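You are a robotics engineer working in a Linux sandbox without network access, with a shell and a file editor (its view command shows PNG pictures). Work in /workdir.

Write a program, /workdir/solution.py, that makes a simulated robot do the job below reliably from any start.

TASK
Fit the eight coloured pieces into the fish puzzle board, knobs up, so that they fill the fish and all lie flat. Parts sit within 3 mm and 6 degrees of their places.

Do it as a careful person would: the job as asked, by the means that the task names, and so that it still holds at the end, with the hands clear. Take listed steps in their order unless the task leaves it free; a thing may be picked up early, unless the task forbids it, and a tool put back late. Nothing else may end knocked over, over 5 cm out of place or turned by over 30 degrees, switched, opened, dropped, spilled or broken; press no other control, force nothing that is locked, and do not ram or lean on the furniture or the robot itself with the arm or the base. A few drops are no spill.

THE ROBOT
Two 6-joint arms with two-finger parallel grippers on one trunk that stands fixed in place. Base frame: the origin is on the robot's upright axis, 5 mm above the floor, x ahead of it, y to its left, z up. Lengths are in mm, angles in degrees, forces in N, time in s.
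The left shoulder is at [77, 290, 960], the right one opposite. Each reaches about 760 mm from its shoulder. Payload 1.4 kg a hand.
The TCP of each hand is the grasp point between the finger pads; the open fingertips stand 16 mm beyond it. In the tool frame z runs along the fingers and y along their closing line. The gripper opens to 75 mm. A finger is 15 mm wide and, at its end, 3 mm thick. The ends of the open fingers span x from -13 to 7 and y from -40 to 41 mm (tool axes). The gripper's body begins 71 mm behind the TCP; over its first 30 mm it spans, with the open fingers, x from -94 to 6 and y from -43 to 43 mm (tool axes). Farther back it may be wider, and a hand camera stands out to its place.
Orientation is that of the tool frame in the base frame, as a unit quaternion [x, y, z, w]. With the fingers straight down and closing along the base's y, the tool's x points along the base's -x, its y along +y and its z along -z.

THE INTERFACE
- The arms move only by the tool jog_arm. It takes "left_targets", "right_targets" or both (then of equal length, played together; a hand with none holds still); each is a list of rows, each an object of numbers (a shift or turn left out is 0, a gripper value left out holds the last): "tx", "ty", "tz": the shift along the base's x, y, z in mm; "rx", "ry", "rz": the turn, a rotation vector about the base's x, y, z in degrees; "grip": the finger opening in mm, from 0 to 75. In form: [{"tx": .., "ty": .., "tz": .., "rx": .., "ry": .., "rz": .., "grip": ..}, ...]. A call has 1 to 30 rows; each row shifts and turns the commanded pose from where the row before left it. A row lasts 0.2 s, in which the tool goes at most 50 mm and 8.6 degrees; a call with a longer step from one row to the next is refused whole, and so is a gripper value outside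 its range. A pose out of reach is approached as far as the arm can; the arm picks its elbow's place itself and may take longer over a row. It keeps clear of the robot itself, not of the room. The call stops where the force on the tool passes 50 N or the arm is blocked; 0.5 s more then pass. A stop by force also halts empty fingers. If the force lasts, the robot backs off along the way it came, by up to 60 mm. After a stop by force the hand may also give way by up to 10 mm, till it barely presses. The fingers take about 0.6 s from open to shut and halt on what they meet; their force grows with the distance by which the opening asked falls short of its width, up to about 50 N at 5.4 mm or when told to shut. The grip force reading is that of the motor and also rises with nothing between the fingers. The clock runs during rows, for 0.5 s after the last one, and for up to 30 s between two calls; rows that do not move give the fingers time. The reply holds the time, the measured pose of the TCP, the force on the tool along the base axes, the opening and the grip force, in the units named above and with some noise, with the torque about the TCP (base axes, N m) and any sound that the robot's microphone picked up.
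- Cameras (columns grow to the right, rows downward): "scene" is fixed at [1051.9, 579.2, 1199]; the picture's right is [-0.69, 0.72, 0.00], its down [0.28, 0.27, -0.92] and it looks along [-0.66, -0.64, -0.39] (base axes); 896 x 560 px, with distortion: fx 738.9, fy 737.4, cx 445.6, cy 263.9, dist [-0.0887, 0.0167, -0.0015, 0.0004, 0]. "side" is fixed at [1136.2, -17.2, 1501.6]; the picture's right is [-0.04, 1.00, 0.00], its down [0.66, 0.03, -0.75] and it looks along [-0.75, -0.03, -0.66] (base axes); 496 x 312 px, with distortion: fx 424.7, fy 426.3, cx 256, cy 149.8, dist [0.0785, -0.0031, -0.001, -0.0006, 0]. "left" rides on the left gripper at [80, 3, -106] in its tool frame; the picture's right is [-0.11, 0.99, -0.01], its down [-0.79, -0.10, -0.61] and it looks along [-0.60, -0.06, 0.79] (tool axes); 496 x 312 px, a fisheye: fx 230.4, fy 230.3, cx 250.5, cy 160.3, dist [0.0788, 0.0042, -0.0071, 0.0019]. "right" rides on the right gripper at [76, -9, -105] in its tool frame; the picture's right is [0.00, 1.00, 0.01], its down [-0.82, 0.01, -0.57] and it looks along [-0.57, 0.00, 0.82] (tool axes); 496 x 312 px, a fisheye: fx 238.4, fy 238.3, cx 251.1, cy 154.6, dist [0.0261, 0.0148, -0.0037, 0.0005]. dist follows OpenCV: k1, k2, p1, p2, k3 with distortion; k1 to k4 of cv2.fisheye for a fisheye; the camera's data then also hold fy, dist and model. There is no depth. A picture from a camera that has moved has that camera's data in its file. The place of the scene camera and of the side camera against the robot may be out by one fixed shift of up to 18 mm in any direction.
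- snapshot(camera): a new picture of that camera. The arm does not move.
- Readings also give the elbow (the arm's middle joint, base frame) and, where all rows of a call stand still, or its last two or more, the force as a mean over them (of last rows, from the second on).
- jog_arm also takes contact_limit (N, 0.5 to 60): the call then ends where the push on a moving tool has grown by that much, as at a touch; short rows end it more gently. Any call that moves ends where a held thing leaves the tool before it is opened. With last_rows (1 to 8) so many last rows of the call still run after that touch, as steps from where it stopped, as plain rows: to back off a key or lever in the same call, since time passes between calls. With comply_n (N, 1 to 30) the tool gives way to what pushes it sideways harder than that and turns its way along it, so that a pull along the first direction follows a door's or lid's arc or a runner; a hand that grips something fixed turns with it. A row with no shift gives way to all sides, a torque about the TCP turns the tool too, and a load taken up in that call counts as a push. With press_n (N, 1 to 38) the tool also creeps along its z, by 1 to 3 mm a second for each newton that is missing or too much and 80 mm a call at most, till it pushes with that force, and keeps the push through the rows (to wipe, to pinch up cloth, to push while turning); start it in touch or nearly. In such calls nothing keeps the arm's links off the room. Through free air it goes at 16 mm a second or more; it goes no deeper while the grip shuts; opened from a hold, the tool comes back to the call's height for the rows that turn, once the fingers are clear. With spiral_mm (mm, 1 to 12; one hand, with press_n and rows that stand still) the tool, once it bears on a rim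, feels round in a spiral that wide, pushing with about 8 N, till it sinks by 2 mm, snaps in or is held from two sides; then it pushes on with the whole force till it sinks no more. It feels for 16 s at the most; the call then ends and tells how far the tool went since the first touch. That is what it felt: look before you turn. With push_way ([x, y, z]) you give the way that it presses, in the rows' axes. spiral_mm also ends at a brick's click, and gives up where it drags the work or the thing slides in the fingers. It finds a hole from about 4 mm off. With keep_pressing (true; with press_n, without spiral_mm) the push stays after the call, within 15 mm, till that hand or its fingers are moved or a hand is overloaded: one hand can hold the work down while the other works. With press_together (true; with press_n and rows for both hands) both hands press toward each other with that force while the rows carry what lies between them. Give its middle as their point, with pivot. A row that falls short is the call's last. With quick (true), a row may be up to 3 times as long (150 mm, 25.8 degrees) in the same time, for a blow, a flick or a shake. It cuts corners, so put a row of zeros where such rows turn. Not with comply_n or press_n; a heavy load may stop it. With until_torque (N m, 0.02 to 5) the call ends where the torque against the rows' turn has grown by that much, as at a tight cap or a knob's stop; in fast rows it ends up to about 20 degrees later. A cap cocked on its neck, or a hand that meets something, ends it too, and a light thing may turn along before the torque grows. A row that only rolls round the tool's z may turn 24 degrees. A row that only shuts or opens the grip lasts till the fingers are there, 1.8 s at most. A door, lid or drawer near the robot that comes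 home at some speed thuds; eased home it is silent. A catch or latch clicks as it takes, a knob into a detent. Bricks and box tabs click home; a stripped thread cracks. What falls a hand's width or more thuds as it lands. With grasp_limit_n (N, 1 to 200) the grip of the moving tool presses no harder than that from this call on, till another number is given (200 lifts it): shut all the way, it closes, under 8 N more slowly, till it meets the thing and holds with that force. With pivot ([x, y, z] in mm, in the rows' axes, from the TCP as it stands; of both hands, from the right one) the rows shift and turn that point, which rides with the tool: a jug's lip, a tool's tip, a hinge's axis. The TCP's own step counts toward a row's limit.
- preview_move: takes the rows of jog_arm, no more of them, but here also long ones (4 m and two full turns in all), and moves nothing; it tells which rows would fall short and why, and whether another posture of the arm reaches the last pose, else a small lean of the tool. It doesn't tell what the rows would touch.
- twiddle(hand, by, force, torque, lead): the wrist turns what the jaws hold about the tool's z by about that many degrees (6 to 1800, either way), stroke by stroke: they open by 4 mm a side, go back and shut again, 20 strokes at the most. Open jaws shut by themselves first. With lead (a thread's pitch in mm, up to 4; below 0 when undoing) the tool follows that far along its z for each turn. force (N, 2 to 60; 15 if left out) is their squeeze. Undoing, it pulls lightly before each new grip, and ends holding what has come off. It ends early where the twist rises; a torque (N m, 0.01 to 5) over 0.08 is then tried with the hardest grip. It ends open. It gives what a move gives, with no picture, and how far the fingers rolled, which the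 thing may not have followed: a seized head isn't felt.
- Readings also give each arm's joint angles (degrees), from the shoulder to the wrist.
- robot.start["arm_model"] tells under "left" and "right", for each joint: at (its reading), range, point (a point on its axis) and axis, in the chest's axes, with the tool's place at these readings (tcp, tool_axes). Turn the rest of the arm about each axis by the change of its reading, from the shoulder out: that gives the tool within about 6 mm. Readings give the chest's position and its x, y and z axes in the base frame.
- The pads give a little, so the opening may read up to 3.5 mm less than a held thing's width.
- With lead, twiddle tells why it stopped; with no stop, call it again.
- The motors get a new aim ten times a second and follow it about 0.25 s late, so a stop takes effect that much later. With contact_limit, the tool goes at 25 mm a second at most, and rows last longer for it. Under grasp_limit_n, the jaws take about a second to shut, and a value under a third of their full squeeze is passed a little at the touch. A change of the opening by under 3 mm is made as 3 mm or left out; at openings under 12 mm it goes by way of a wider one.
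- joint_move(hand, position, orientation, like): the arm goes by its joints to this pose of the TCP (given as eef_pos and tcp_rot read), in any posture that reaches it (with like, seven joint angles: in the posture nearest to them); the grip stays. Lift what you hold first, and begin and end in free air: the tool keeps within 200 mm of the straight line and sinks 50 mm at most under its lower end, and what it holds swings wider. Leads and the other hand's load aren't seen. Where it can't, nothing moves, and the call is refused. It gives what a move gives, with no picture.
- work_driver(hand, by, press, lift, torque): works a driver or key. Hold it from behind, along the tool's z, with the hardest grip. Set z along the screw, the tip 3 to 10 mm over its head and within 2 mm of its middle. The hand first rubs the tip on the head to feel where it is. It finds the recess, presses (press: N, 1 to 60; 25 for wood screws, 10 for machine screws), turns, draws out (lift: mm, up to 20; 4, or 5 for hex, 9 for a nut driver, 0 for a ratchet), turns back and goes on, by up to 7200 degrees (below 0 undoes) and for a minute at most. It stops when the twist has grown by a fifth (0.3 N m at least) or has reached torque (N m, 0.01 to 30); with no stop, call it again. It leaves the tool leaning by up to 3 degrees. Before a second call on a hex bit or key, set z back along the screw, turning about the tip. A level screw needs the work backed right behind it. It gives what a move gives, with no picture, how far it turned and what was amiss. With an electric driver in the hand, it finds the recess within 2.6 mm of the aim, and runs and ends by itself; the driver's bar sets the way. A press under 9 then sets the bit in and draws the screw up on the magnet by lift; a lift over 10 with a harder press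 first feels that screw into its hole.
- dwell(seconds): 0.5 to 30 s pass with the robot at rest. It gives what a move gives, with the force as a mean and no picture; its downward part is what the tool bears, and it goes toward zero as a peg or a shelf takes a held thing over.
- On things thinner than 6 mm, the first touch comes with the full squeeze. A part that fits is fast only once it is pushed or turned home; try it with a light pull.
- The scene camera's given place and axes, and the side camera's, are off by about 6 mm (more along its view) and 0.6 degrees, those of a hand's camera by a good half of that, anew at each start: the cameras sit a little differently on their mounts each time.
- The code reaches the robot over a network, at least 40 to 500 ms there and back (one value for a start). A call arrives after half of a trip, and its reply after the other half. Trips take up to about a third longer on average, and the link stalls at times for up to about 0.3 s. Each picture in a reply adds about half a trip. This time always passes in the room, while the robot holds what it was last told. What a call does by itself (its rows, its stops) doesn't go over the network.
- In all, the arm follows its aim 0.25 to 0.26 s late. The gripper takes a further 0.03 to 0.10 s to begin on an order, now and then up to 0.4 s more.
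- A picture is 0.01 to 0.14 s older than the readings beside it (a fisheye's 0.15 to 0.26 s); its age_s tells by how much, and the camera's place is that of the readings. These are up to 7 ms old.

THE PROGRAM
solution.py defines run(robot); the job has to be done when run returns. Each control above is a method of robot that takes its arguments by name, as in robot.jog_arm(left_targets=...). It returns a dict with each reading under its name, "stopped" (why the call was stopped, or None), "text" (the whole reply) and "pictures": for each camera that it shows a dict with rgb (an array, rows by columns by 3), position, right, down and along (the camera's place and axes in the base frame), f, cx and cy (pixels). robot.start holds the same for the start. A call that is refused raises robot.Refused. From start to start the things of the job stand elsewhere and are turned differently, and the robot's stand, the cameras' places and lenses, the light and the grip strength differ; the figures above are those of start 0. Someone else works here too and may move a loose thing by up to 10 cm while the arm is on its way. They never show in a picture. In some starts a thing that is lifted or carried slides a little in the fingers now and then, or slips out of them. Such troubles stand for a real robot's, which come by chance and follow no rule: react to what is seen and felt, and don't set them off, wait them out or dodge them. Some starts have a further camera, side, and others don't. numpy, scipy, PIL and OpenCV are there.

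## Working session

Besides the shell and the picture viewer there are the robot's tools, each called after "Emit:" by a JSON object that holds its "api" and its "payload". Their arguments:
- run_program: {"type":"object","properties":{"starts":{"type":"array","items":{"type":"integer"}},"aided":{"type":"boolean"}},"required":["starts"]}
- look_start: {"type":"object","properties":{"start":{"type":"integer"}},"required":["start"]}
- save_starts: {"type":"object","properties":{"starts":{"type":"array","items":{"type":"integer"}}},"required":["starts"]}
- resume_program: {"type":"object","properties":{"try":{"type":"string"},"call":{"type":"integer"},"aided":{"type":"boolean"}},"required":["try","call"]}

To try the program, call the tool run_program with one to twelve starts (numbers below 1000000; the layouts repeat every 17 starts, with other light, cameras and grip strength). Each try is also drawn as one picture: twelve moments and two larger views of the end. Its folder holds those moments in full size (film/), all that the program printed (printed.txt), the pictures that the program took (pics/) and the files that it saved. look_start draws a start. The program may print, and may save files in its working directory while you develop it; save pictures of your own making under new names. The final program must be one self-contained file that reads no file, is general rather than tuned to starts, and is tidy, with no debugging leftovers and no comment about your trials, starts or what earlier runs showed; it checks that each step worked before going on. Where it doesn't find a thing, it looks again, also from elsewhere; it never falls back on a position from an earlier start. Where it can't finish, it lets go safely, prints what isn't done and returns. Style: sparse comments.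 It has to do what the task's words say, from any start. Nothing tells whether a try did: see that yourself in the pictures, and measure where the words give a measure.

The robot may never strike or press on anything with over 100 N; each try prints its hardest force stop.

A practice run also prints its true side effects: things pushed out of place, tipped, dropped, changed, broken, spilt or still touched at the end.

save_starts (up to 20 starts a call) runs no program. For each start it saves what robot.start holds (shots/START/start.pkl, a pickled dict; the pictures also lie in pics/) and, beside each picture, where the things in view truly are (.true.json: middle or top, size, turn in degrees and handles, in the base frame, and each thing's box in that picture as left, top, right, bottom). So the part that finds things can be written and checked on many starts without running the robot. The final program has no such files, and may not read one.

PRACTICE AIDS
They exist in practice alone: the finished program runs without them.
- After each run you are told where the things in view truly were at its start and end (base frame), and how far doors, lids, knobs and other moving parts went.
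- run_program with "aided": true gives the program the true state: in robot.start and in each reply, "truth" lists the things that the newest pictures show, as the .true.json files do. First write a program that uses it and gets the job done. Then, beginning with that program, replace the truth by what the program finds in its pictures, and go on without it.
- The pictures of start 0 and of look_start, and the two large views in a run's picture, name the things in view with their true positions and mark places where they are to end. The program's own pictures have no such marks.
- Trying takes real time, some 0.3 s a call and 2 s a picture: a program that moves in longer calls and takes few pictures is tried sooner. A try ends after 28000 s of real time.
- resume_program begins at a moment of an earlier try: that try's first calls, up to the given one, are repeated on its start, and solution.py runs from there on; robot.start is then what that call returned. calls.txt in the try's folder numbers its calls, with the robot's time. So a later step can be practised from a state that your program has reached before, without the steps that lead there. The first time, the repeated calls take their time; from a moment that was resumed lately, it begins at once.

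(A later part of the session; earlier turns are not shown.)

```bash
cd /workdir && wc -l src/*.py && cat src/p0.py | cut -c1-200 && cat src/p1.py
```

```text
   58 src/p0.py
  354 src/p1.py
  220 src/p2.py
  242 src/p3.py
  487 src/p4.py
 1361 total
"""Fits the eight knobbed pieces into the fish puzzle board.

The board and the pieces are found by fitting their outlines to the hand cameras' pictures. Views of the
board calibrate the arms. Each piece is taken by its knob, put down on the way if one grasp cannot bring
it home, and steered into its place by sight.
"""
from contextlib import suppress
from operator import itemgetter

import cv2
import numpy as np
from scipy.ndimage import map_coordinates
from scipy.optimize import least_squares, minimize
from scipy.spatial.transform import Rotation

# The assembled puzzle at nominal size, in tenths of a mm. A piece's first point is its knob.
PIECES = {
    "yellow": """
        -927,-83 -1019,296 -1090,227 -1105,209 -1154,131 -1181,45 -1181,-43 -1154,-131 -1105,-208 -1093,-222
        -1021,-293 -916,-364 -777,-431 -704,-122 -704,126 -742,128 -803,102 -850,122 -864,152 -870,174
        -850,219 -803,238 -722,206 -773,432 -915,365""",
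    "teal": """
        -523,284 -714,204 -748,205 -804,230 -846,212 -863,171 -846,130 -819,117 -800,112 -745,136 -694,136
        -693,25 -351,25 -352,54 -376,114 -357,162 -318,180 -297,179 -260,162 -241,115 -265,58 -266,25
        -165,25 -163,116 -254,514 -350,515 -505,499 -660,467 -765,432""",
    "white": """
        -533,-290 -697,-120 -769,-431 -673,-463 -511,-498 -350,-515 -255,-514 -193,-254 -242,-282 -274,-296
        -321,-277 -341,-230 -329,-196 -319,-180 -275,-161 -221,-183 -176,-179 -162,-119 -162,16 -274,17
        -273,57 -247,112 -263,152 -272,161 -308,175 -351,159 -371,114 -345,58 -344,17 -696,18""",
    "orange": """
        41,-88 -155,119 -156,-119 -171,-184 -217,-188 -274,-167 -317,-187 -334,-229 -316,-273 -266,-292
        -212,-260 -186,-255 -246,-515 -190,-516 -38,-501 -43,-465 -82,-403 -65,-356 -39,-340 -8,-333 34,-352
        52,-396 35,-442 43,-484 115,-471 163,-455 239,-121 239,129 209,125 145,86 92,105 77,141 74,158
        92,200 136,219 182,203 219,209 162,453 124,468 20,489 15,451 32,405 13,360 -34,340 -81,359 -96,391
        -101,415 -64,473 -60,502 -191,515 -246,514""",
    "blue": """
        419,120 227,202 184,197 136,212 97,194 80,157 90,124 103,109 144,95 205,129 245,138 247,-123
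        173,-449 260,-421 384,-362 483,-295 562,-217 603,-156 717,-136 717,-43 690,-44 628,-67 588,-53
        576,-40 560,-1 579,47 626,67 686,43 717,43 717,135 604,154 563,216 481,295 380,363 258,421 172,449""",
    "red": """
        895,74 725,33 684,34 628,59 586,41 568,3 574,-23 589,-45 628,-60 684,-35 725,-36 727,-139 943,-396
        1121,-494 1186,-437 1077,-162 1057,-1 1077,161 1185,439 1119,493 944,396 727,139""",
    "green": """
        85,639 -347,522 -188,521 -50,507 -59,471 -96,412 -78,364 -39,347 -12,352 11,367 27,405 11,450 17,495
        120,474 259,429 388,368 479,578 400,697 103,796 -276,777 -515,638 -589,490 -499,507""",
    "purple": """
        170,-623 -315,-657 -97,-786 221,-776 417,-638 437,-542 358,-384 260,-430 114,-476 36,-493 28,-439
        45,-395 27,-355 -14,-338 -53,-353 -64,-370 -75,-401 -38,-462 -28,-507 -190,-523 -352,-523 -389,-519""",
}
RECESS = """
    -1192,45 -1164,135 -1109,220 -1031,298 -915,376 -795,431 -683,468 -601,490 -525,641 -332,754 -284,784
    100,805 275,749 405,703 487,582 469,524 411,388 406,358 488,302 569,223 608,164 683,150 721,146 938,403
    1123,505 1197,440 1085,159 1066,-1 1086,-159 1197,-442 1122,-504 937,-402 720,-146 609,-160 563,-231
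    487,-305 414,-348 368,-381 447,-543 425,-644 226,-784 189,-787 -100,-796 -321,-664 -403,-516 -531,-503
    -678,-469 -812,-425 -919,-374 -1026,-304 -1109,-221 -1163,-139 -1191,-50"""
RIM = """
    1400,849 1385,904 1345,944 1290,959 -1290,959 -1345,944 -1385,904 -1400,849 -1400,-849 -1385,-904
    -1345,-944 -1290,-959 1290,-959 1345,-944 1385,-904 1400,-849"""
BOARD = "board"
BOARD_TOP, FLOOR, THICKNESS, KNOB_TOP, KNOB_RADIUS = 21.47, 16.0, 10.58, 29.0, 6.45

# Hue, its tolerance, and the least and greatest saturation of a piece's top.
COLOURS = {
    "yellow": (45, 24, 0.3, 1), "teal": (175, 50, 0.1, 1), "white": (40, 180, 0, 0.42),
    "orange": (18, 28, 0.25, 1), "blue": (220, 55, 0.08, 1), "red": (0, 32, 0.22, 1),
    "green": (108, 50, 0.08, 1), "purple": (285, 60, 0.06, 1),
}

JOINTS = [0, 1, 3, 4, 5, 6]
FINGERTIP = np.array([6.3, 1.3, 15.2])
TABLE_GUESS = 750.0


class Trouble(Exception):
    """A step did not work out."""


def pose(turn=(0, 0, 0), at=(0, 0, 0)):
    """A rigid transform from a rotation vector and a shift."""
    T = np.eye(4)
    T[:3, :3] = cv2.Rodrigues(np.array(turn, float))[0]
    T[:3, 3] = at
    return T


def shift(x=0.0, y=0.0, z=0.0):
    return pose(at=(x, y, z))


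def flat(x, y, z, yaw):
    return pose((0, 0, yaw), (x, y, z))


def tool_pose(at, yaw, lean):
    """Fingers down, leaning away from the hand's camera by lean; angles in degrees."""
    return flat(*at, np.radians(yaw)) @ pose((0, np.radians(180 - lean), 0))


def twist(d):
    return pose(d[3:], d[:3])


def untwist(T):
    return np.r_[T[:3, 3], Rotation.from_matrix(T[:3, :3]).as_rotvec()]


def difference(A, B):
    """The shift and the turn, in the base's axes, that lead from pose B to pose A."""
    return np.r_[A[:3, 3] - B[:3, 3], Rotation.from_matrix(A[:3, :3] @ B[:3, :3].T).as_rotvec()]


def apply(T, points):
    return points @ np.swapaxes(T[..., :3, :3], -1, -2) + T[..., None, :3, 3]


def yaw_of(T):
    return np.arctan2(T[1, 0], T[0, 0])


def level(T, z=0.0):
    return flat(*T[:2, 3], z, yaw_of(T))


def tilt_of(T):
    return np.degrees(np.arccos(np.clip(T[2, 2], -1, 1)))


def length(v):
    return np.linalg.norm(v, axis=-1)


def lookup(grid, at):
    """The nearest cell of a picture or map; at is (column, row)."""
    cell = np.clip(np.rint(at).astype(int), 0, np.array(grid.shape[1::-1]) - 1)
    return grid[cell[..., 1], cell[..., 0]]


def disc(radius):
    return cv2.getStructuringElement(cv2.MORPH_ELLIPSE, (2 * radius + 1, 2 * radius + 1))


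inv = np.linalg.inv
score = itemgetter(0)


class Shape:
    """A part as a prism: samples of its upper and lower edges, and the distance from its outline.

    A piece's frame lies in its underside below the knob, the board's in the middle of its underside.
    """

    CELL = 0.2

    def __init__(self, name, scale):
        def parse(text):
            return np.array([p.split(",") for p in text.split()], float) * scale / 10

        if name == BOARD:
            self.top, self.knob_top = BOARD_TOP * scale, None
            loops = [(parse(RIM), 0.0, 3.0), (parse(RECESS), FLOOR * scale, 1.5)]
        else:
            corners = parse(PIECES[name])
            self.top, self.knob_top = THICKNESS * scale, KNOB_TOP * scale
            self.home = shift(*corners[0], FLOOR * scale)
            loops = [(corners[1:] - corners[0], 0.0, 1.3)]
        self.knob_radius = KNOB_RADIUS * scale
        self.corners = loops[0][0]
        self.radius = length(self.corners).max()

        lower, along = [], []
        for corners, z, step in loops:
            for a, b in zip(corners, np.roll(corners, -1, 0)):
                count = max(1, int((length(b - a) - 1.6) / step) + 1)
                way = (b - a) / length(b - a)
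                lower += [(*((a + b) / 2 + way * step * (i - (count - 1) / 2)), z) for i in range(count)]
                along += [(*way, 0.0)] * count
        self.lower = np.array(lower)
        self.upper = self.lower * [1, 1, 0] + [0, 0, self.top]
        self.along = np.array(along)

        self.origin = self.corners.min(0) - 10
        solid = np.zeros(((self.corners.max(0) + 10 - self.origin) / self.CELL).astype(int)[::-1], np.uint8)
        cv2.fillPoly(solid, [np.rint((c - self.origin) / self.CELL).astype(np.int32) for c, _, _ in loops], 1)
        outside, inside = (cv2.distanceTransform(m, cv2.DIST_L2, 5) for m in (1 - solid, solid))
        self.field = (outside - inside + solid) * self.CELL
        grid = np.mgrid[-40:41:3, -40:41:3].reshape(2, -1).T
        grid = grid[(self.distance(grid) < -3) & (length(grid) > self.knob_radius + 3)]
        self.face = np.c_[grid, np.full(len(grid), self.top)]
        self.knob = np.mgrid[-2:3:2, -2:3:2, 21:28:3].reshape(3, -1).T * scale

    def distance(self, xy):
        return lookup(self.field, (xy - self.origin) / self.CELL)

    def smooth_distance(self, xy):
        return map_coordinates(self.field, ((xy - self.origin) / self.CELL).T[::-1], float, 1, "nearest")

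    def hides(self, points, eye, margin):
        """Which points the part hides from the eye; all in its own frame."""
        slope = (eye - points)[:, :2] / np.maximum((eye - points)[:, 2:], 1)
        xy, z = points[:, :2], points[:, 2]
        rise = np.linspace(np.maximum(-z, 0), self.top - z, 6)[..., None]
        hidden = (z < self.top - 0.7) & (self.distance(xy + slope * rise).min(0) < margin)
        if self.knob_top:
            nearest = -(xy * slope).sum(1) / ((slope**2).sum(1) + 1e-9)
            rise = np.clip(nearest, np.maximum(self.top - z, 0), self.knob_top - z)
            hidden |= (z < self.knob_top) & (length(xy + slope * rise[:, None]) < self.knob_radius + 2.5)
        return hidden


def edge_directions(image, noise):
    """Edges as vectors of their doubled direction, of length 1 where they stand out from the noise."""
    gx, gy = (cv2.Sobel(image, cv2.CV_32F, *d) / 8 for d in ((1, 0), (0, 1)))
    field = np.dstack([(gy * gy - gx * gx).sum(2), -2 * (gx * gy).sum(2)])
    return (field / (length(field)[..., None] + noise**2)).astype(np.float32)


def doubled(v):
    return np.c_[v[:, 0] ** 2 - v[:, 1] ** 2, 2 * v[:, 0] * v[:, 1]]


def warmth(colour):
    return (colour[0] - colour[2]) / (colour[0] + colour[2])


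def camera_pose(picture):
    axes = np.array([picture[k] for k in ("right", "down", "along")]).T
    return pose(Rotation.from_matrix(axes).as_rotvec(), picture["position"])


class View:
    """A picture with its camera."""

    def __init__(self, picture):
        self.rgb = np.asarray(picture["rgb"], np.uint8)
        self.image = cv2.GaussianBlur(self.rgb.astype(np.float32), (0, 0), 0.55)
        self.focal = np.array([picture["f"], picture.get("fy", picture["f"])])
        self.centre = np.array([picture["cx"], picture["cy"]])
        self.dist = np.array(picture.get("dist", np.zeros(5)), float)
        self.fisheye = picture.get("model") == "fisheye"
        self.pose = camera_pose(picture)
        self.blind = cv2.dilate(cv2.erode((self.image.max(2) < 10).astype(np.uint8), disc(5)), disc(9))
        cv2.rectangle(self.blind, (0, 0), (self.blind.shape[1] - 1, self.blind.shape[0] - 1), 1, 6)
        self.noise = 1.0 + 1.2 * np.median(length(np.diff(self.image, axis=0))[self.blind[1:] == 0])

    def project(self, points):
        """Pixels of points in the camera's frame."""
        x, y, z = np.moveaxis(points, -1, 0)
        k = self.dist
        if self.fisheye:
            r = np.hypot(x, y) + 1e-9
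            angle = np.arctan2(r, z)
            gain = angle * np.polyval([*k[3::-1], 1], np.minimum(angle**2, 2)) / r
            u, v = x * gain, y * gain
        else:
            x, y = x / np.maximum(z, 1), y / np.maximum(z, 1)
            r2 = np.minimum(x * x + y * y, 1)
            gain = 1 + r2 * (k[0] + r2 * (k[1] + r2 * k[4]))
            u = x * gain + 2 * k[2] * x * y + k[3] * (r2 + 2 * x * x)
            v = y * gain + 2 * k[3] * x * y + k[2] * (r2 + 2 * y * y)
        return np.stack([u, v], -1) * self.focal + self.centre

    def pixels(self, points):
        return self.project(apply(inv(self.pose), points))

    def sample(self, uv, method=cv2.INTER_LINEAR):
        return cv2.remap(self.image, uv.astype(np.float32), None, method, borderMode=cv2.BORDER_REPLICATE)

    def cover_gripper(self, mount, opening):
        tip = [(7, 0, 16), (7, 3, 16), (0, 0, 16), (0, 3, 16)]
        root = [(4, 0, -70), (-12, 32, -55), (-10, 32, -72), (-80, 0, -65), (-80, 32, -65)]
        finger = np.array(tip + root) + [0, opening / 2, 0]
        body = np.array([(x, y, z) for x in (-94, 6) for y in (-50, 50) for z in (-71, -140)])
        cover = np.zeros_like(self.blind)
        for corners in finger, finger * [1, -1, 1], body:
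            filled = np.linspace(corners[:, None], corners[None], 5).reshape(-1, 3)
            uv = np.rint(self.project(apply(inv(mount), filled))).astype(np.int32)
            cv2.fillConvexPoly(cover, cv2.convexHull(uv), 1)
        self.blind |= cv2.dilate(cover, disc(5))

    def colour_at(self, points):
        """The usual shares of red, green and blue at some points; None if too few of them show."""
        uv = self.pixels(points)
        colours = lookup(self.image, uv[lookup(self.blind, uv) == 0]) + 1
        return np.median(colours / colours.sum(1)[:, None], 0) if len(colours) > 0.2 * len(points) else None

    def has_colour(self, name, shape, place):
        shown = shape.face[~shape.hides(shape.face, (inv(place) @ self.pose)[:3, 3], 0)]
        face, knob = (self.colour_at(apply(place, points)) for points in (shown, shape.knob))
        if face is None:
            return False
        hue, saturation, _ = cv2.cvtColor(face[None, None], cv2.COLOR_RGB2HSV)[0, 0]
        usual, tolerance, low, high = COLOURS[name]
        if name == "white" and knob is not None and warmth(knob) < warmth(face) + 0.06:
            return False
        return abs((hue - usual + 180) % 360 - 180) <= tolerance and low <= saturation <= high

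    def search(self, shape, guess, reach, turn, cell, count):
        """Likely poses of a part within reach (mm) and turn (degrees) of a guess, with their ratings."""
        half, span = int(shape.radius / cell) + 2, int(reach / cell) + 1
        steps = np.arange(-half - span, half + span + 1) * cell
        plane = np.dstack([*np.meshgrid(steps, steps), np.full((len(steps),) * 2, shape.top)])
        uv = self.pixels(apply(guess, plane))
        edges = edge_directions(cv2.GaussianBlur(self.sample(uv), (0, 0), 0.6), self.noise)
        edges = cv2.GaussianBlur(edges * (lookup(self.blind, uv) == 0)[..., None], (0, 0), 0.8)
        found = []
        for yaw in np.radians(np.linspace(-turn, turn, 2 * int(np.radians(turn) * half / 2.5) + 3)):
            spin = flat(0, 0, 0, yaw)
            column, row = np.rint(apply(spin, shape.upper)[:, :2] / cell + half).astype(int).T
            template = np.zeros((2 * half + 1, 2 * half + 1, 2), np.float32)
            np.add.at(template, (row, column), doubled(apply(spin, shape.along)) / len(row))
            _, rating, _, at = cv2.minMaxLoc(cv2.matchTemplate(edges, template, cv2.TM_CCORR))
            found.append((rating, guess @ flat(*(np.array(at) - span) * cell, 0, yaw)))
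        best = []
        for rating, place in sorted(found, key=score, reverse=True):
            apart = all(length(apply(place - other, shape.upper)).max() > 4 * cell for _, other in best)
            if apart and len(best) < count:
                best.append((rating, place))
        return best

    def visible_edges(self, shapes, places, name):
        """A part's edge samples that show, their directions, and the width of a wall too narrow to tell from them.

        Places are in the camera's frame.
        """
        shape, n = shapes[name], len(shapes[name].upper)
        own, along = np.r_[shape.upper, shape.lower], np.r_[shape.along, shape.along]
        points = apply(places[name], own)
        uv = self.project(points)
        way = self.project(apply(places[name], shape.upper + 0.1 * shape.along)) - uv[:n]
        side = ((uv[n:] - uv[:n]) * way[:, ::-1] * [-1, 1]).sum(1) / (length(way) + 1e-9)
        keep = np.r_[np.ones(n, bool), side > 3.2] & (lookup(self.blind, uv) == 0)
        keep = np.flatnonzero(keep & (points[:, 2] > 0.45 * length(points)))
        for other, place in places.items():
            back = inv(place)
            keep = keep[~shapes[other].hides(apply(back, points[keep]), back[:3, 3], -0.7 if other == name else 2)]
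        return own[keep], along[keep], np.tile(side * (side > 0) * (side <= 3.2), 2)[keep]

    def nearest_edges(self, uv, way, wall, reach):
        """How far the picture's edges lie beside the expected ones, in pixels, and how clear they are."""
        normal = way[:, ::-1] * [-1, 1]
        steps = np.arange(-reach - 2, reach + 2.1, 0.5)
        across = uv[:, None] + normal[:, None] * (steps + wall[:, None] / 2)[..., None]
        lines = [self.sample(across + i * way[:, None], cv2.INTER_CUBIC) for i in (-1, 0, 1)]
        profile = sum(lines) / 3
        slope = 2 * length(np.gradient(profile, axis=1))
        peak = (slope >= np.roll(slope, 1, 1)) & (slope > np.roll(slope, -1, 1)) & (np.abs(steps) <= reach)
        peak &= slope > length(lines[2] - lines[0])
        merit = peak * np.sqrt(slope) * np.exp(-0.8 * (steps / reach) ** 2)
        i, k = np.arange(len(uv)), np.clip(merit.argmax(1), 4, len(steps) - 5)
        before, at, after = slope[i, k - 1], slope[i, k], slope[i, k + 1]
        offset = steps[k] + np.clip(0.25 * (before - after) / np.minimum(before - 2 * at + after, -1e-6), -1, 1)
        # Blur moves an edge towards its darker side, a narrow wall towards its brighter side.
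        a, b = profile[i, k - 4], profile[i, k + 4]
        contrast = ((a - b) ** 3 / (a + b + 20)).sum(1) / (((a - b) ** 2).sum(1) + 1)
        return offset - 0.2 * contrast + wall * np.clip(2 * contrast, -0.25, 0.35), peak[i, k] * at / self.noise

    def fit(self, shapes, places, doubts, camera_doubt, reaches, held=None, tolerance=0.8):
        """Fits the camera's pose and the parts' places to the picture's edges.

        Doubts are standard deviations of twists, each in its own frame. A held part rides with the camera.
        Returns the camera's pose, the places, and the share of each part's expected edges that was found.
        """
        names = list(places)
        start = {name: inv(self.pose) @ places[name] for name in names}
        prior = 1 / np.concatenate([camera_doubt] + [doubts[name] for name in names]) ** 2
        state = np.zeros((len(names) + 1, 6))
        now, shares = dict(start), dict.fromkeys(names, 0.0)
        for number, reach in enumerate(reaches):
            if number % 2 == 0:
                edges = {name: self.visible_edges(shapes, now, name) for name in names}
            terms = []
            for slot, name in enumerate(names, 1):
                own, along, wall = edges[name]
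                if len(own) < 30:
                    shares[name] = 0.0
                    continue
                points = apply(now[name], own)
                uv = self.project(points)
                flow = (self.project(points[:, None] + 0.01 * np.eye(3)) - uv[:, None]) * 100
                way = np.einsum("nij,ni->nj", flow, along @ now[name][:3, :3].T)
                density = np.minimum(length(way) / 1.5, 1) / (1 + 1.5 * wall**2)
                way /= length(way)[:, None]
                offset, clarity = self.nearest_edges(uv, way, wall, reach)
                pull = np.einsum("nij,nj->ni", flow, way[:, ::-1] * [-1, 1])
                own_pull = pull @ now[name][:3, :3]
                rows = np.c_[np.c_[pull, np.cross(points, pull)] * (name != held), own_pull, np.cross(own, own_pull)]
                terms.append((name, np.r_[0:6, 6 * slot : 6 * slot + 6], rows, offset, clarity, density))
            step = np.zeros(state.size)
            for spread in np.array([0.8, 0.5, 0.3, 0.2, 0.2]) * reach:
                normal, pulls = np.diag(prior), -prior * state.ravel()
                for name, columns, rows, offset, clarity, density in terms:
                    miss = offset - rows @ step[columns]
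                    weighted = rows.T * 4 * density * np.minimum(clarity / 2, 1) ** 2 / (1 + (miss / spread) ** 2)
                    normal[np.ix_(columns, columns)] += weighted @ rows
                    pulls[columns] += weighted @ offset
                    shares[name] = np.average((np.abs(miss) < tolerance) & (clarity > 1), weights=density)
                step = np.linalg.solve(normal, pulls)
            state += step.reshape(-1, 6)
            for name, own_twist in zip(names, state[1:]):
                now[name] = twist(state[0] * (name != held)) @ start[name] @ twist(own_twist)
        camera = self.pose @ inv(twist(state[0]))
        return camera, {name: camera @ now[name] for name in names}, shares


def doubt(across, up, tilt, turn):
    return np.array([across, across, up, *np.radians([tilt, tilt, turn])])


FIXED = doubt(0.001, 0.001, 0.001, 0.001)
SEATED = doubt(0.3, 0.001, 0.001, 0.4)
LYING = doubt(5, 0.02, 0.02, 10)
FREE = doubt(20, 20, 10, 20)
```

```bash
cd /workdir && cat src/p2.py src/p3.py
```

```text
class Arm:
    """One arm: its kinematics, its calibration and its moves. Poses are true ones, joint angles as read."""

    # Friction: how far a moving joint trails its aim, and the least one-row pulse that shifts a resting one.
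    LAG = np.radians([0.3, 1.1, 0.7, 0.7, 0.6, 0.6])
    BREAKAWAY = np.radians([0.65, 2.1, 1.2, 0.85, 0.9, 1.0])
    PULSE_GAIN = np.array([1.3, 0.9, 1.2, 1.6, 1.7, 1.4])

    def __init__(self, robot, hand):
        self.robot, self.hand = robot, hand
        self.side = 1 if hand == "left" else -1
        start = robot.start
        model, chest, axes = start["arm_model"][hand], np.round(start["chest position"]), np.round(start["chest axes"])
        self.rest = np.radians(model["at"])[JOINTS]
        self.limits = np.radians(model["range"])[JOINTS]
        self.pivots = (np.array(model["point"]) @ axes + chest)[JOINTS]
        self.axes = (np.array(model["axis"]) @ axes)[JOINTS]
        self.axes /= length(self.axes)[:, None]
        turn = Rotation.from_matrix((np.array(model["tool_axes"]) @ axes).T).as_rotvec()
        self.rest_tool = pose(turn, np.array(model["tcp"]) @ axes + chest)
        self.read(start)
        self.aim, self.command = self.q, self.forward(self.q)
        self.given_mount = inv(self.forward(self.q)) @ camera_pose(start["pictures"][hand])
        self.set_errors(np.zeros(14))
        self.breakaway = np.array([self.BREAKAWAY] * 2)
        self.elbow_trim = np.radians(-0.25)
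        self.held = self.in_hand = None

    def set_errors(self, errors):
        """Joint offsets, the twist of the camera on its bracket, and the sag of shoulder and wrist."""
        self.errors = errors
        self.mount = self.given_mount @ twist(errors[6:12])
        self.drift = np.eye(4)

    def offsets(self, q):
        loads = np.sin(np.stack([q[..., 1], q[..., 1:4].sum(-1)], -1))
        return self.errors[:6] + (loads * self.errors[12:]) @ np.eye(6)[[1, 3]]

    def chain(self, q):
        T, pivots, axes = np.eye(4), [], []
        for pivot, axis, angle in zip(self.pivots, self.axes, q - self.rest):
            pivots.append(T[:3, :3] @ pivot + T[:3, 3])
            axes.append(T[:3, :3] @ axis)
            T = T @ pose(axis * angle)
            T[:3, 3] = pivots[-1] - T[:3, :3] @ pivot
        return T @ self.rest_tool, np.array(pivots), np.array(axes)

    def forward(self, q):
        return self.chain(q)[0]

    def jacobian(self, q):
        T, pivots, axes = self.chain(q)
        return np.r_[np.cross(axes, T[:3, 3] - pivots).T, axes.T]

    def inverse(self, T):
        """Joint angles for one pose or many, and the slack: degrees to a joint's end or mm to full reach."""
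        tool, pivots, _ = self.chain(np.zeros(6))
        base, wrist = pivots[0], np.array([pivots[5, 0], pivots[0, 1], pivots[5, 2]])
        upper, fore, link = ((b - a) @ [1j, 0, 1] for a, b in zip(pivots[1:4], [*pivots[2:4], wrist]))
        x, y, z = np.moveaxis(apply(T @ inv(tool), wrist[None])[..., 0, :] - base, -1, 0)
        swing = np.arctan2(y, x)
        c, s = np.cos(swing)[..., None], np.sin(swing)[..., None]
        ahead, across = c * T[..., 0, :3] + s * T[..., 1, :3], c * T[..., 1, :3] - s * T[..., 0, :3]
        pitch = np.arctan2(ahead[..., 2], T[..., 2, 2]) % (2 * np.pi)
        # In the arm's plane a point is a complex number: up + 1j * ahead.
        span = z + 1j * np.hypot(x, y) - (pivots[1] - base) @ [1j, 0, 1] - link * np.exp(1j * pitch)
        cosine = (abs(span) ** 2 - abs(upper) ** 2 - abs(fore) ** 2) / (2 * abs(upper * fore))
        elbow = np.arccos(np.clip(cosine, -1, 1)) - np.angle(fore / upper)
        shoulder = np.angle(span / (upper + fore * np.exp(1j * elbow)))
        tip = np.pi / 2 + self.side * np.arcsin(np.clip(across[..., 2], -1, 1))
        roll = -self.side * np.arctan2(across[..., 0], across[..., 1])
        q = np.stack([-self.side * swing, shoulder, elbow, pitch - shoulder - elbow, tip, roll], -1)
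        q = q - self.offsets(q)
        slack = np.minimum(q - self.limits[:, 0], self.limits[:, 1] - q).min(-1)
        return q, np.minimum(np.degrees(slack), abs(upper) + abs(fore) - abs(span))

    def tool(self, q=None):
        q = self.q if q is None else q
        return self.drift @ self.forward(q + self.offsets(q))

    def read(self, reply):
        q = np.radians(reply[self.hand + "_joint angles"])[JOINTS]
        J = self.jacobian(q)[:3]
        miss = np.array(reply[self.hand + "_eef_pos"]) - self.forward(q)[:3, 3]
        self.q = q + J.T @ np.linalg.solve(J @ J.T + 2e4 * np.eye(3), miss)
        self.opening = reply[self.hand + "_grip_width"]

    def settle_aim(self):
        """Gives the arm an aim that is known, which it isn't at the start and after either arm has stopped."""
        self.aim = self.within_limits(self.q)
        self.command = self.forward(self.aim)
        with suppress(self.robot.Refused):
            self.read(self.robot.joint_move(
                hand=self.hand, position=self.command[:3, 3].tolist(),
                orientation=Rotation.from_matrix(self.command[:3, :3]).as_quat().tolist(),
                like=np.insert(np.degrees(self.aim), 2, 0).tolist()))

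    def within_limits(self, q):
        return np.clip(q, *(self.limits + np.radians([3.2, -3.2])).T)

    def row_to(self, q):
        """The next row, in the steps that the robot resolves, so that no rounding adds up."""
        step = difference(self.forward(q), self.command)
        move, turn = step[:3].round(1), np.degrees(step[3:]).round(2)
        self.command[:3, 3] += move
        self.command[:3, :3] = pose(np.radians(turn))[:3, :3] @ self.command[:3, :3]
        self.aim = q
        return dict(zip(("tx", "ty", "tz", "rx", "ry", "rz"), np.r_[move, turn].tolist()))

    def play(self, path, grip=None):
        """Runs through joint angles, one row each unless that is too long a step."""
        rows = []
        for q in self.within_limits(path):
            step = difference(self.forward(q), self.command)
            count = 1 + int(max(length(step[:3]) / 46, length(step[3:]) / np.radians(8.2)))
            rows += map(self.row_to, np.linspace(self.aim, q, count + 1)[1:])
        if grip is not None:
            rows[0]["grip"] = float(grip)
        for first in range(0, len(rows), 30):
            reply = self.robot.jog_arm(**{self.hand + "_targets": rows[first : first + 30]})
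            self.read(reply)
            if reply["stopped"] or "out of reach" in reply["text"]:
                trace('STOP', reply['text'][-400:]) #DEV
                self.settle_aim()
                raise Trouble(f"the {self.hand} arm stopped: {reply['stopped'] or 'out of reach'}")

    def joints_for(self, T):
        q, slack = self.inverse(inv(self.drift) @ T)
        if slack < -3:
            raise Trouble(f"out of the {self.hand} arm's reach")
        return q

    def drawn_in(self, T):
        """A pose moved towards the shoulder as far as is needed to reach it."""
        out = (T[:3, 3] - self.pivots[0]) * [1, 1, 0]
        poses = np.repeat(T[None], 100, 0)
        poses[:, :3, 3] -= np.outer(np.arange(0, 200, 2), out / length(out))
        return poses[(self.inverse(inv(self.drift) @ poses)[1] > 4).argmax()]

    def paced(self, points, stride):
        """Rows along a polyline of joint angles, eased at both ends; stride is the longest row in mm."""
        points = np.array([self.q, *points])
        steps = [self.jacobian((a + b) / 2) @ (b - a) for a, b in zip(points, points[1:])]
        effort = np.cumsum([0] + [max(length(s[:3]) / stride, length(s[3:]) / np.radians(6.5), 1e-6) for s in steps])
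        eased = effort[-1] * (1 - np.cos(np.linspace(0, np.pi, int(1.6 * effort[-1]) + 3)[1:])) / 2
        return np.array([np.interp(eased, effort, joint) for joint in points.T]).T

    def route(self, target, height):
        """Poses that rise to a height, swing round the shoulder and come down on the target."""
        ends = []
        for T in self.tool(), target:
            x, y, z = T[:3, 3] - self.pivots[0] * [1, 1, 0]
            angles = Rotation.from_matrix((flat(0, 0, 0, -np.arctan2(y, x)) @ T @ pose((0, np.pi, 0)))[:3, :3])
            ends.append(np.array([np.arctan2(y, x), np.hypot(x, y), z, *angles.as_euler("ZYX")]))
        raised = [np.r_[end[:2], max(end[2], height), end[3:]] for end in ends]
        legs = np.linspace(ends[0], raised[0], 5), np.linspace(*raised, 16), np.linspace(raised[1], ends[1], 5)
        poses = []
        for swing, out, z, *angles in np.concatenate([leg[1:] for leg in legs]):
            held_out = pose(Rotation.from_euler("ZYX", angles).as_rotvec(), (out, 0, z)) @ pose((0, np.pi, 0))
            poses.append(self.drawn_in(flat(*self.pivots[0, :2], 0, swing) @ held_out))
        return np.array(poses)

    def follow(self, poses, stride=40, grip=None):
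        """Moves through poses, aiming ahead by what friction holds back."""
        path = self.paced([self.joints_for(T) for T in poses], stride)
        lead, rows = np.zeros(6), []
        for before, q in zip([self.q, *path], path):
            lead = np.clip(lead + 4 * (q - before), -self.LAG, self.LAG)
            rows.append(q + lead)
        self.play(rows, grip)

    def straight(self, target, stride=10):
        here = self.tool()
        steps = np.linspace(0, untwist(inv(here) @ target), 5)[1:]
        self.follow([self.drawn_in(here @ twist(step)) for step in steps], stride)

    def correction(self, error, point, joints):
        """The turns of some joints that best remove a pose error at a point."""
        J = self.jacobian(self.q)
        J[:3] += np.cross(J[3:].T, point - self.tool()[:3, 3]).T
        weight = np.array([1, 1, 1 in joints, 20 * (0 in joints), 20 * (0 in joints), 50])
        wanted = np.zeros(6)
        wanted[joints] = np.linalg.lstsq(J[:, joints] * weight[:, None], error * weight, rcond=None)[0]
        wanted *= min(1, np.radians(1.5) / (np.abs(wanted).max() + 1e-9))
        return wanted * (np.abs(wanted) * length(J.T * weight) > 0.15)

    def nudge(self, wanted, free=True, boost=1.0, relief=0.0):
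        """Turns joints a little by a short pulse, while friction keeps the others still. Learns from free moves.

        Relief (degrees) makes the shoulder pull upward meanwhile, so that the tool doesn't drag.
        """
        way, before = np.sign(wanted), self.q
        which = (way > 0).astype(int), np.arange(6)
        rest = before + [0, -np.radians(relief), self.elbow_trim, 0, 0, 0]
        self.play([rest, rest + way * self.breakaway[which] * boost + wanted * self.PULSE_GAIN, rest + wanted])
        keep(kind='nudge', hand=self.hand, q=before, wanted=wanted, got=self.q - before, A=self.breakaway[which] * boost, learn=free, trim=self.elbow_trim, relief=relief) #DEV
        if free:
            short = np.clip(before + wanted - self.q, -0.006, 0.006)
            self.breakaway[which] += 0.4 * way * short * self.PULSE_GAIN
            self.breakaway = np.clip(self.breakaway, 0.5 * self.BREAKAWAY, 1.6 * self.BREAKAWAY)
            self.elbow_trim = np.clip(self.elbow_trim + 0.4 * short[2], -0.015, 0.01)

    def wiggle(self, wanted):
        """Bears down lightly while the wrist circles about where it is wanted."""
        centre = self.q + wanted + [0, np.radians(1.3), self.elbow_trim, 0, 0, 0]
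        phases = np.arange(10) * 1.3
        circle = np.c_[np.zeros((10, 3)), np.cos(phases), 1.2 * np.sin(phases), 1.4 * np.sin(1.7 * phases)]
        sizes = np.radians(np.interp(np.arange(10), [0, 5, 9], [0.9, 1.7, 0.9]))
        self.play([self.q, *(centre + circle * sizes[:, None]), self.q + wanted])

    def grip(self, opening):
        self.play([self.aim], opening)

    def look(self):
        view = View(self.robot.snapshot(camera=self.hand)["pictures"][self.hand])
        view.arm, view.q, view.pose = self, self.q, self.tool() @ self.mount
        view.cover_gripper(self.mount, self.opening)
        return view


def fingertips(opening):
    return (FINGERTIP + [0, opening / 2, 0]) * [[1, -1, 1], [1, 1, 1]]


def find_fingertips(views):
    """The pixels of both fingertips: the fingers stay dark while the background changes. None if unclear."""
    arm, zoom = views[0].arm, 4
    light = np.max([view.image.mean(2) for view in views], 0)
    light = cv2.resize(light, None, fx=zoom, fy=zoom, interpolation=cv2.INTER_CUBIC)
    found = []
    for tip in fingertips(arm.opening):
        inner = tip + [-8, 6 * np.sign(tip[1]), -45]
        expected, inner = (views[0].project(apply(inv(arm.mount), np.array([tip, inner]))) + 0.5) * zoom - 0.5
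        near = cv2.circle(np.zeros(light.shape, np.uint8), np.rint(expected).astype(int), 30 * zoom, 1, -1) > 0
        dark, bright = np.percentile(light[near], [2, 50])
        _, blobs, stats, _ = cv2.connectedComponentsWithStats((near & (light < (dark + bright) / 2)).astype(np.uint8))
        if len(stats) < 2 or bright < dark + 30:
            return None
        finger = np.argwhere(blobs == 1 + stats[1:, cv2.CC_STAT_AREA].argmax())[:, ::-1]
        out = finger @ (expected - inner) / length(expected - inner)
        found.append((finger[out > out.max() - 1.5 * zoom].mean(0) + 0.5) / zoom - 0.5)
    return np.array(found)


class Table:
    """What is known of the work: the parts' size and places, and the room around them."""

    CELL = 8
    CORNER = np.array([120, -760])
    CELLS = np.dstack(np.meshgrid(np.arange(95), np.arange(190))) * CELL + CORNER

    def __init__(self):
        self.z = TABLE_GUESS
        self.places = {}
        self.seated, self.lost = [], set(PIECES)
        self.work_area = np.zeros(self.CELLS.shape[:2], np.uint8)
        self.heights = np.full(self.work_area.shape, 170.0)
        self.set_scale(1.0)

    def set_scale(self, scale):
        self.scale, self.depth = scale, (BOARD_TOP - FLOOR) * scale
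        self.shapes = {name: Shape(name, scale) for name in (BOARD, *PIECES)}

    def home(self, name):
        return self.places[BOARD] @ self.shapes[name].home

    def group(self, name, place):
        """The places and doubts for fitting a loose piece, or the board with the pieces in it."""
        if name != BOARD:
            return {name: place}, {name: LYING if self.lies_flat(place) else doubt(5, 3, 4, 10)}
        places = {other: place @ inv(self.places[BOARD]) @ self.places[other] for other in self.seated}
        return {BOARD: place, **places}, {BOARD: FIXED, **dict.fromkeys(places, SEATED)}

    def lies_flat(self, place):
        return abs(place[2, 3] - self.z) + tilt_of(place) < 1

    def sight_board(self, view):
        """The board's pose as one picture shows it, wherever it lies; None if it doesn't show."""
        shape, tries = self.shapes[BOARD], [(shift(450, 0, self.z), 420, 180, 5)]
        if BOARD in self.places:
            tries.insert(0, (self.places[BOARD], 70, 12, 3))
        for guess, reach, turn, cell in tries:
            for _, place in view.search(shape, guess, reach, turn, cell, 3):
                place = view.fit(self.shapes, {BOARD: place}, {BOARD: FREE}, FIXED, (12, 10, 8, 6, 4))[1][BOARD]
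                camera, _, shares = view.fit(self.shapes, *self.group(BOARD, place), FREE, (6, 4, 3, 2, 2))
                if shares[BOARD] > (0.74 if self.seated else 0.8):
                    return view.pose @ inv(camera) @ place
        return None

    def calibrate(self, arms, sightings, tips):
        """Solves for the arms' errors, the table's height and the parts' size. Returns each sighting's misfit."""
        board = self.places[BOARD]
        first = np.r_[board[:2, 3], TABLE_GUESS, yaw_of(board), 1.0, np.radians(([0] * 12 + [0.4, 0.8]) * 2)]
        arm_spread = np.r_[np.radians([1.5, 1, 1.5, 2.5, 2.5, 3]), doubt(3, 3, 0.4, 0.4), np.radians([0.3, 0.8])]
        spread = np.r_[100, 100, 20, 1, 0.05, arm_spread, arm_spread]
        whitening = []
        for view, seen in sightings:
            J = view.arm.jacobian(view.q)
            J[:3] += np.cross(J[3:].T, board[:3, 3] - view.arm.tool(view.q)[:3, 3]).T
            blur = doubt(0.4, 0.4, 0.15, 0.1) * max(1, length(seen[:3, 3]) / 280) ** 2
            whitening.append(inv(np.linalg.cholesky(J @ J.T * np.radians(0.15) ** 2 + np.diag(blur**2))))

        def misfits(x):
            x = first + x * spread
            for arm, errors in zip(arms, x[5:].reshape(2, -1)):
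                arm.set_errors(errors)
            grow = np.diag([x[4]] * 3 + [1])
            return np.array([
                white @ difference(view.arm.tool(view.q) @ view.arm.mount @ grow @ seen @ inv(grow), flat(*x[:4]))
                for white, (view, seen) in zip(whitening, sightings)])

        def residuals(x):
            parts = [x, misfits(x).ravel()]
            for view, uv in tips:
                expected = view.project(apply(inv(view.arm.mount), fingertips(view.arm.opening)))
                parts.append((expected - uv).ravel() / 0.5)
            return np.concatenate(parts)

        x = least_squares(residuals, np.zeros(len(first)), loss="soft_l1", f_scale=2, max_nfev=25, ftol=1e-4).x
        solved = first + x * spread
        self.places[BOARD], self.z = flat(*solved[:4]), solved[2]
        self.set_scale(solved[4])
        return length(misfits(x))

    def find_piece(self, name, view, planes, reach, spread):
        """The best match for a piece that lies about in one of some planes, as (share of its edges, place)."""
        shape, best = self.shapes[name], (0.0, None)
        found = [match for plane in planes for match in view.search(shape, plane, reach, 180, 2, 12)]
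        found = [match for match in found if match[0] > 0.2 and view.has_colour(name, shape, match[1])]
        for _, place in sorted(found, key=score, reverse=True)[:12]:
            _, places, shares = view.fit(self.shapes, {name: place}, {name: spread}, FIXED, (5, 4, 3, 2, 2))
            if shares[name] > best[0] and self.has_room(places[name]):
                best = shares[name], places[name]
        return best

    def find_lying(self, name, view):
        below = view.pose[:2, 3] + view.pose[:2, 2] * (view.pose[2, 3] - self.z) * 0.8
        share, place = self.find_piece(name, view, [shift(*below, self.z)], 220, doubt(5, 0.5, 0.3, 10))
        return share, None if place is None else level(place, self.z)

    def find_perched(self, name, view, near):
        """Looks for a piece that lies on the board or leans on something."""
        tilts = [(0, 0, 0)] + [(t * np.cos(a), t * np.sin(a), 0) for t in (0.2, 0.42) for a in np.arange(8) * np.pi / 4]
        return self.find_piece(name, view, [pose(tilt, (*near, self.z + 18)) for tilt in tilts], 90, doubt(6, 8, 8, 10))

    def has_room(self, place):
        """Whether a piece can be there: on the table before the robot, and not within the board's body."""
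        x, y, z = (inv(self.places[BOARD]) @ place)[:3, 3]
        beside = cv2.pointPolygonTest(self.shapes[BOARD].corners.astype(np.float32), (x, y), False) < 0
        return 150 < place[0, 3] < 780 and abs(place[1, 3]) < 700 and z > (-8 if beside else 8)

    def heights_over_floor(self, name, place):
        return apply(inv(self.home(name)) @ place, self.shapes[name].lower)[:, 2]

    def judge_seat(self, name, view):
        """Whether a piece lies flat in its place, or None if the picture doesn't tell."""
        shape, home = self.shapes[name], self.home(name)
        if view.colour_at(apply(home, shape.face)) is None:
            return None
        if not view.has_colour(name, shape, home):
            trace('seat', name, 'colour', view.colour_at(apply(home, shape.face)), view.colour_at(apply(home, shape.knob))) #DEV
            return False

        def match(guess, spread, reach):
            places, doubts = self.group(BOARD, self.places[BOARD])
            places[name], doubts[name] = guess, spread
            _, places, shares = view.fit(self.shapes, places, doubts, doubt(1, 1, 0.2, 0.2), (reach, 3, 2, 2))
            return shares[name], places[name]

        flat_share, flat_place = match(home, doubt(1.5, 0.001, 0.001, 2), 3)
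        share, place = max((match(shift(z=z) @ home, doubt(1.5, 1.5, 2, 2), 3 + z // 2) for z in (0, 4)), key=score)
        off, highest = inv(home) @ flat_place, self.heights_over_floor(name, place).max()
        trace('seat', name, round(flat_share, 2), untwist(off)[[0, 1, 5]] * [1, 1, 57.3], round(share, 2), untwist(inv(home) @ place) * [1, 1, 1, 57.3, 57.3, 57.3], highest) #DEV
        in_place = length(off[:2, 3]) < 2 and abs(yaw_of(off)) < np.radians(3)
        if flat_share > 0.65 and in_place and (highest < 0.5 * self.depth or share < flat_share + 0.05):
            return True
        return False if share > max(flat_share + 0.15, 0.6) and highest > 0.7 * self.depth else None

    def note_seat(self, name, verdict):
        if verdict and name not in self.seated:
            off = np.eye(4) if name in self.lost else inv(self.home(name)) @ self.places[name]
            self.places[name] = self.home(name) @ level(off)
            self.seated.append(name)
        elif verdict is False and name in self.seated:
            self.seated.remove(name)
            self.lost.add(name)
        self.lost -= set(self.seated)

    def move_board(self, place):
        change = level(place, self.z) @ inv(self.places[BOARD])
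        for name in BOARD, *self.seated:
            self.places[name] = change @ self.places[name]

    def footprint(self, name):
        outline = (apply(self.places[name], self.shapes[name].corners @ np.eye(2, 3))[:, :2] - self.CORNER) / self.CELL
        return cv2.fillPoly(np.zeros(self.work_area.shape, np.uint8), [np.rint(outline).astype(np.int32)], 1)

    def map_room(self, views):
        """Bounds the height of everything else: the air is free wherever the pale table shows through it."""
        levels = np.arange(0, 171, 10)
        free = np.zeros((len(levels), *self.work_area.shape), bool)
        for view in views:
            lit = view.image[(view.blind == 0) & (view.image.min(2) >= np.percentile(view.image.min(2), 80))]
            balanced = view.image / np.median(lit, 0)
            pale = ((balanced.min(2) > 0.76 * balanced.max(2)) & (balanced.min(2) > 0.33)).astype(np.uint8)
            for name, place in self.places.items():
                shape = self.shapes[name]
                uv = view.pixels(apply(place, np.r_[shape.upper, shape.lower, [[0, 0, shape.knob_top or 0]]]))
                hull = cv2.convexHull(np.rint(uv).astype(np.int32))
                cv2.polylines(cv2.fillConvexPoly(pale, hull, 1), [hull], True, 1, 7)
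            pale = cv2.morphologyEx(pale, cv2.MORPH_OPEN, disc(1))
            pale = cv2.morphologyEx(pale, cv2.MORPH_CLOSE, disc(4)) > view.blind
            for layer, height in zip(free, levels):
                layer |= lookup(pale, view.pixels(self.CELLS @ np.eye(2, 3) + [0, 0, self.z + height]))
        free[-1] = True
        heights = cv2.morphologyEx(levels[free.argmax(0)].astype(np.uint8), cv2.MORPH_OPEN, disc(2))
        covered = np.argwhere(sum(map(self.footprint, self.places)))[:, ::-1].astype(np.int32)
        heights[:, : covered[:, 0].min()] = 0
        cv2.fillConvexPoly(self.work_area, cv2.convexHull(covered), 1)
        self.heights = cv2.GaussianBlur(cv2.dilate(heights, disc(1)).astype(float), (0, 0), 0.8)

    def overlap(self, points, skip):
        """How deep the deepest of some points may lie in anything but the part to skip."""
        heights = self.heights.copy()
        for name, place in self.places.items():
            shape, base = self.shapes[name], place[2, 3] - self.z
            if name != skip:
                heights = np.maximum(heights, self.footprint(name) * (base + shape.top))
                if shape.knob_top:
                    heights = np.maximum(heights, (length(self.CELLS - place[:2, 3]) < 12) * (base + shape.knob_top))
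        below = lookup(heights, (points[..., :2] - self.CORNER) / self.CELL)
        return np.maximum(below + self.z - points[..., 2], 0).max(-1)

    def free_spots(self, name):
        """Places on the table where a piece can lie at any turn."""
        taken = (self.heights > 5) | (cv2.dilate(self.work_area, disc(5)) == 0)
        for other in self.places.keys() - {name}:
            taken |= self.footprint(other) > 0
        room = cv2.distanceTransform((~taken).astype(np.uint8), cv2.DIST_L2, 5) * self.CELL
        cells = self.CELLS[::3, ::3][room[::3, ::3] > self.shapes[name].radius + 14]
        return np.array([shift(*cell, self.z) for cell in cells]).reshape(-1, 4, 4)

    def gaps(self, name, place, others):
        """The distances, seen from above, between the outline of a piece and other parts."""
        shape, gaps = self.shapes[name], []
        for other in others:
            relative = level(inv(self.places[other]) @ place)
            gaps.append(self.shapes[other].smooth_distance(apply(relative, shape.lower)[:, :2]))
        return np.min(gaps, 0)

    def roomiest(self, name, others):
        """The pose near a piece's home that keeps it farthest from other parts."""
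        home = self.home(name)

        def tightness(x):
            gaps = self.gaps(name, home @ flat(x[0], x[1], 0, x[2] / 40), others)
            return 0.15 * np.log(np.exp(-gaps / 0.15).sum()) + 0.1 * x @ x

        x = minimize(tightness, np.zeros(3), method="L-BFGS-B", options={"eps": 0.01, "maxiter": 12}).x
        return home @ flat(x[0], x[1], 0, x[2] / 40)
```

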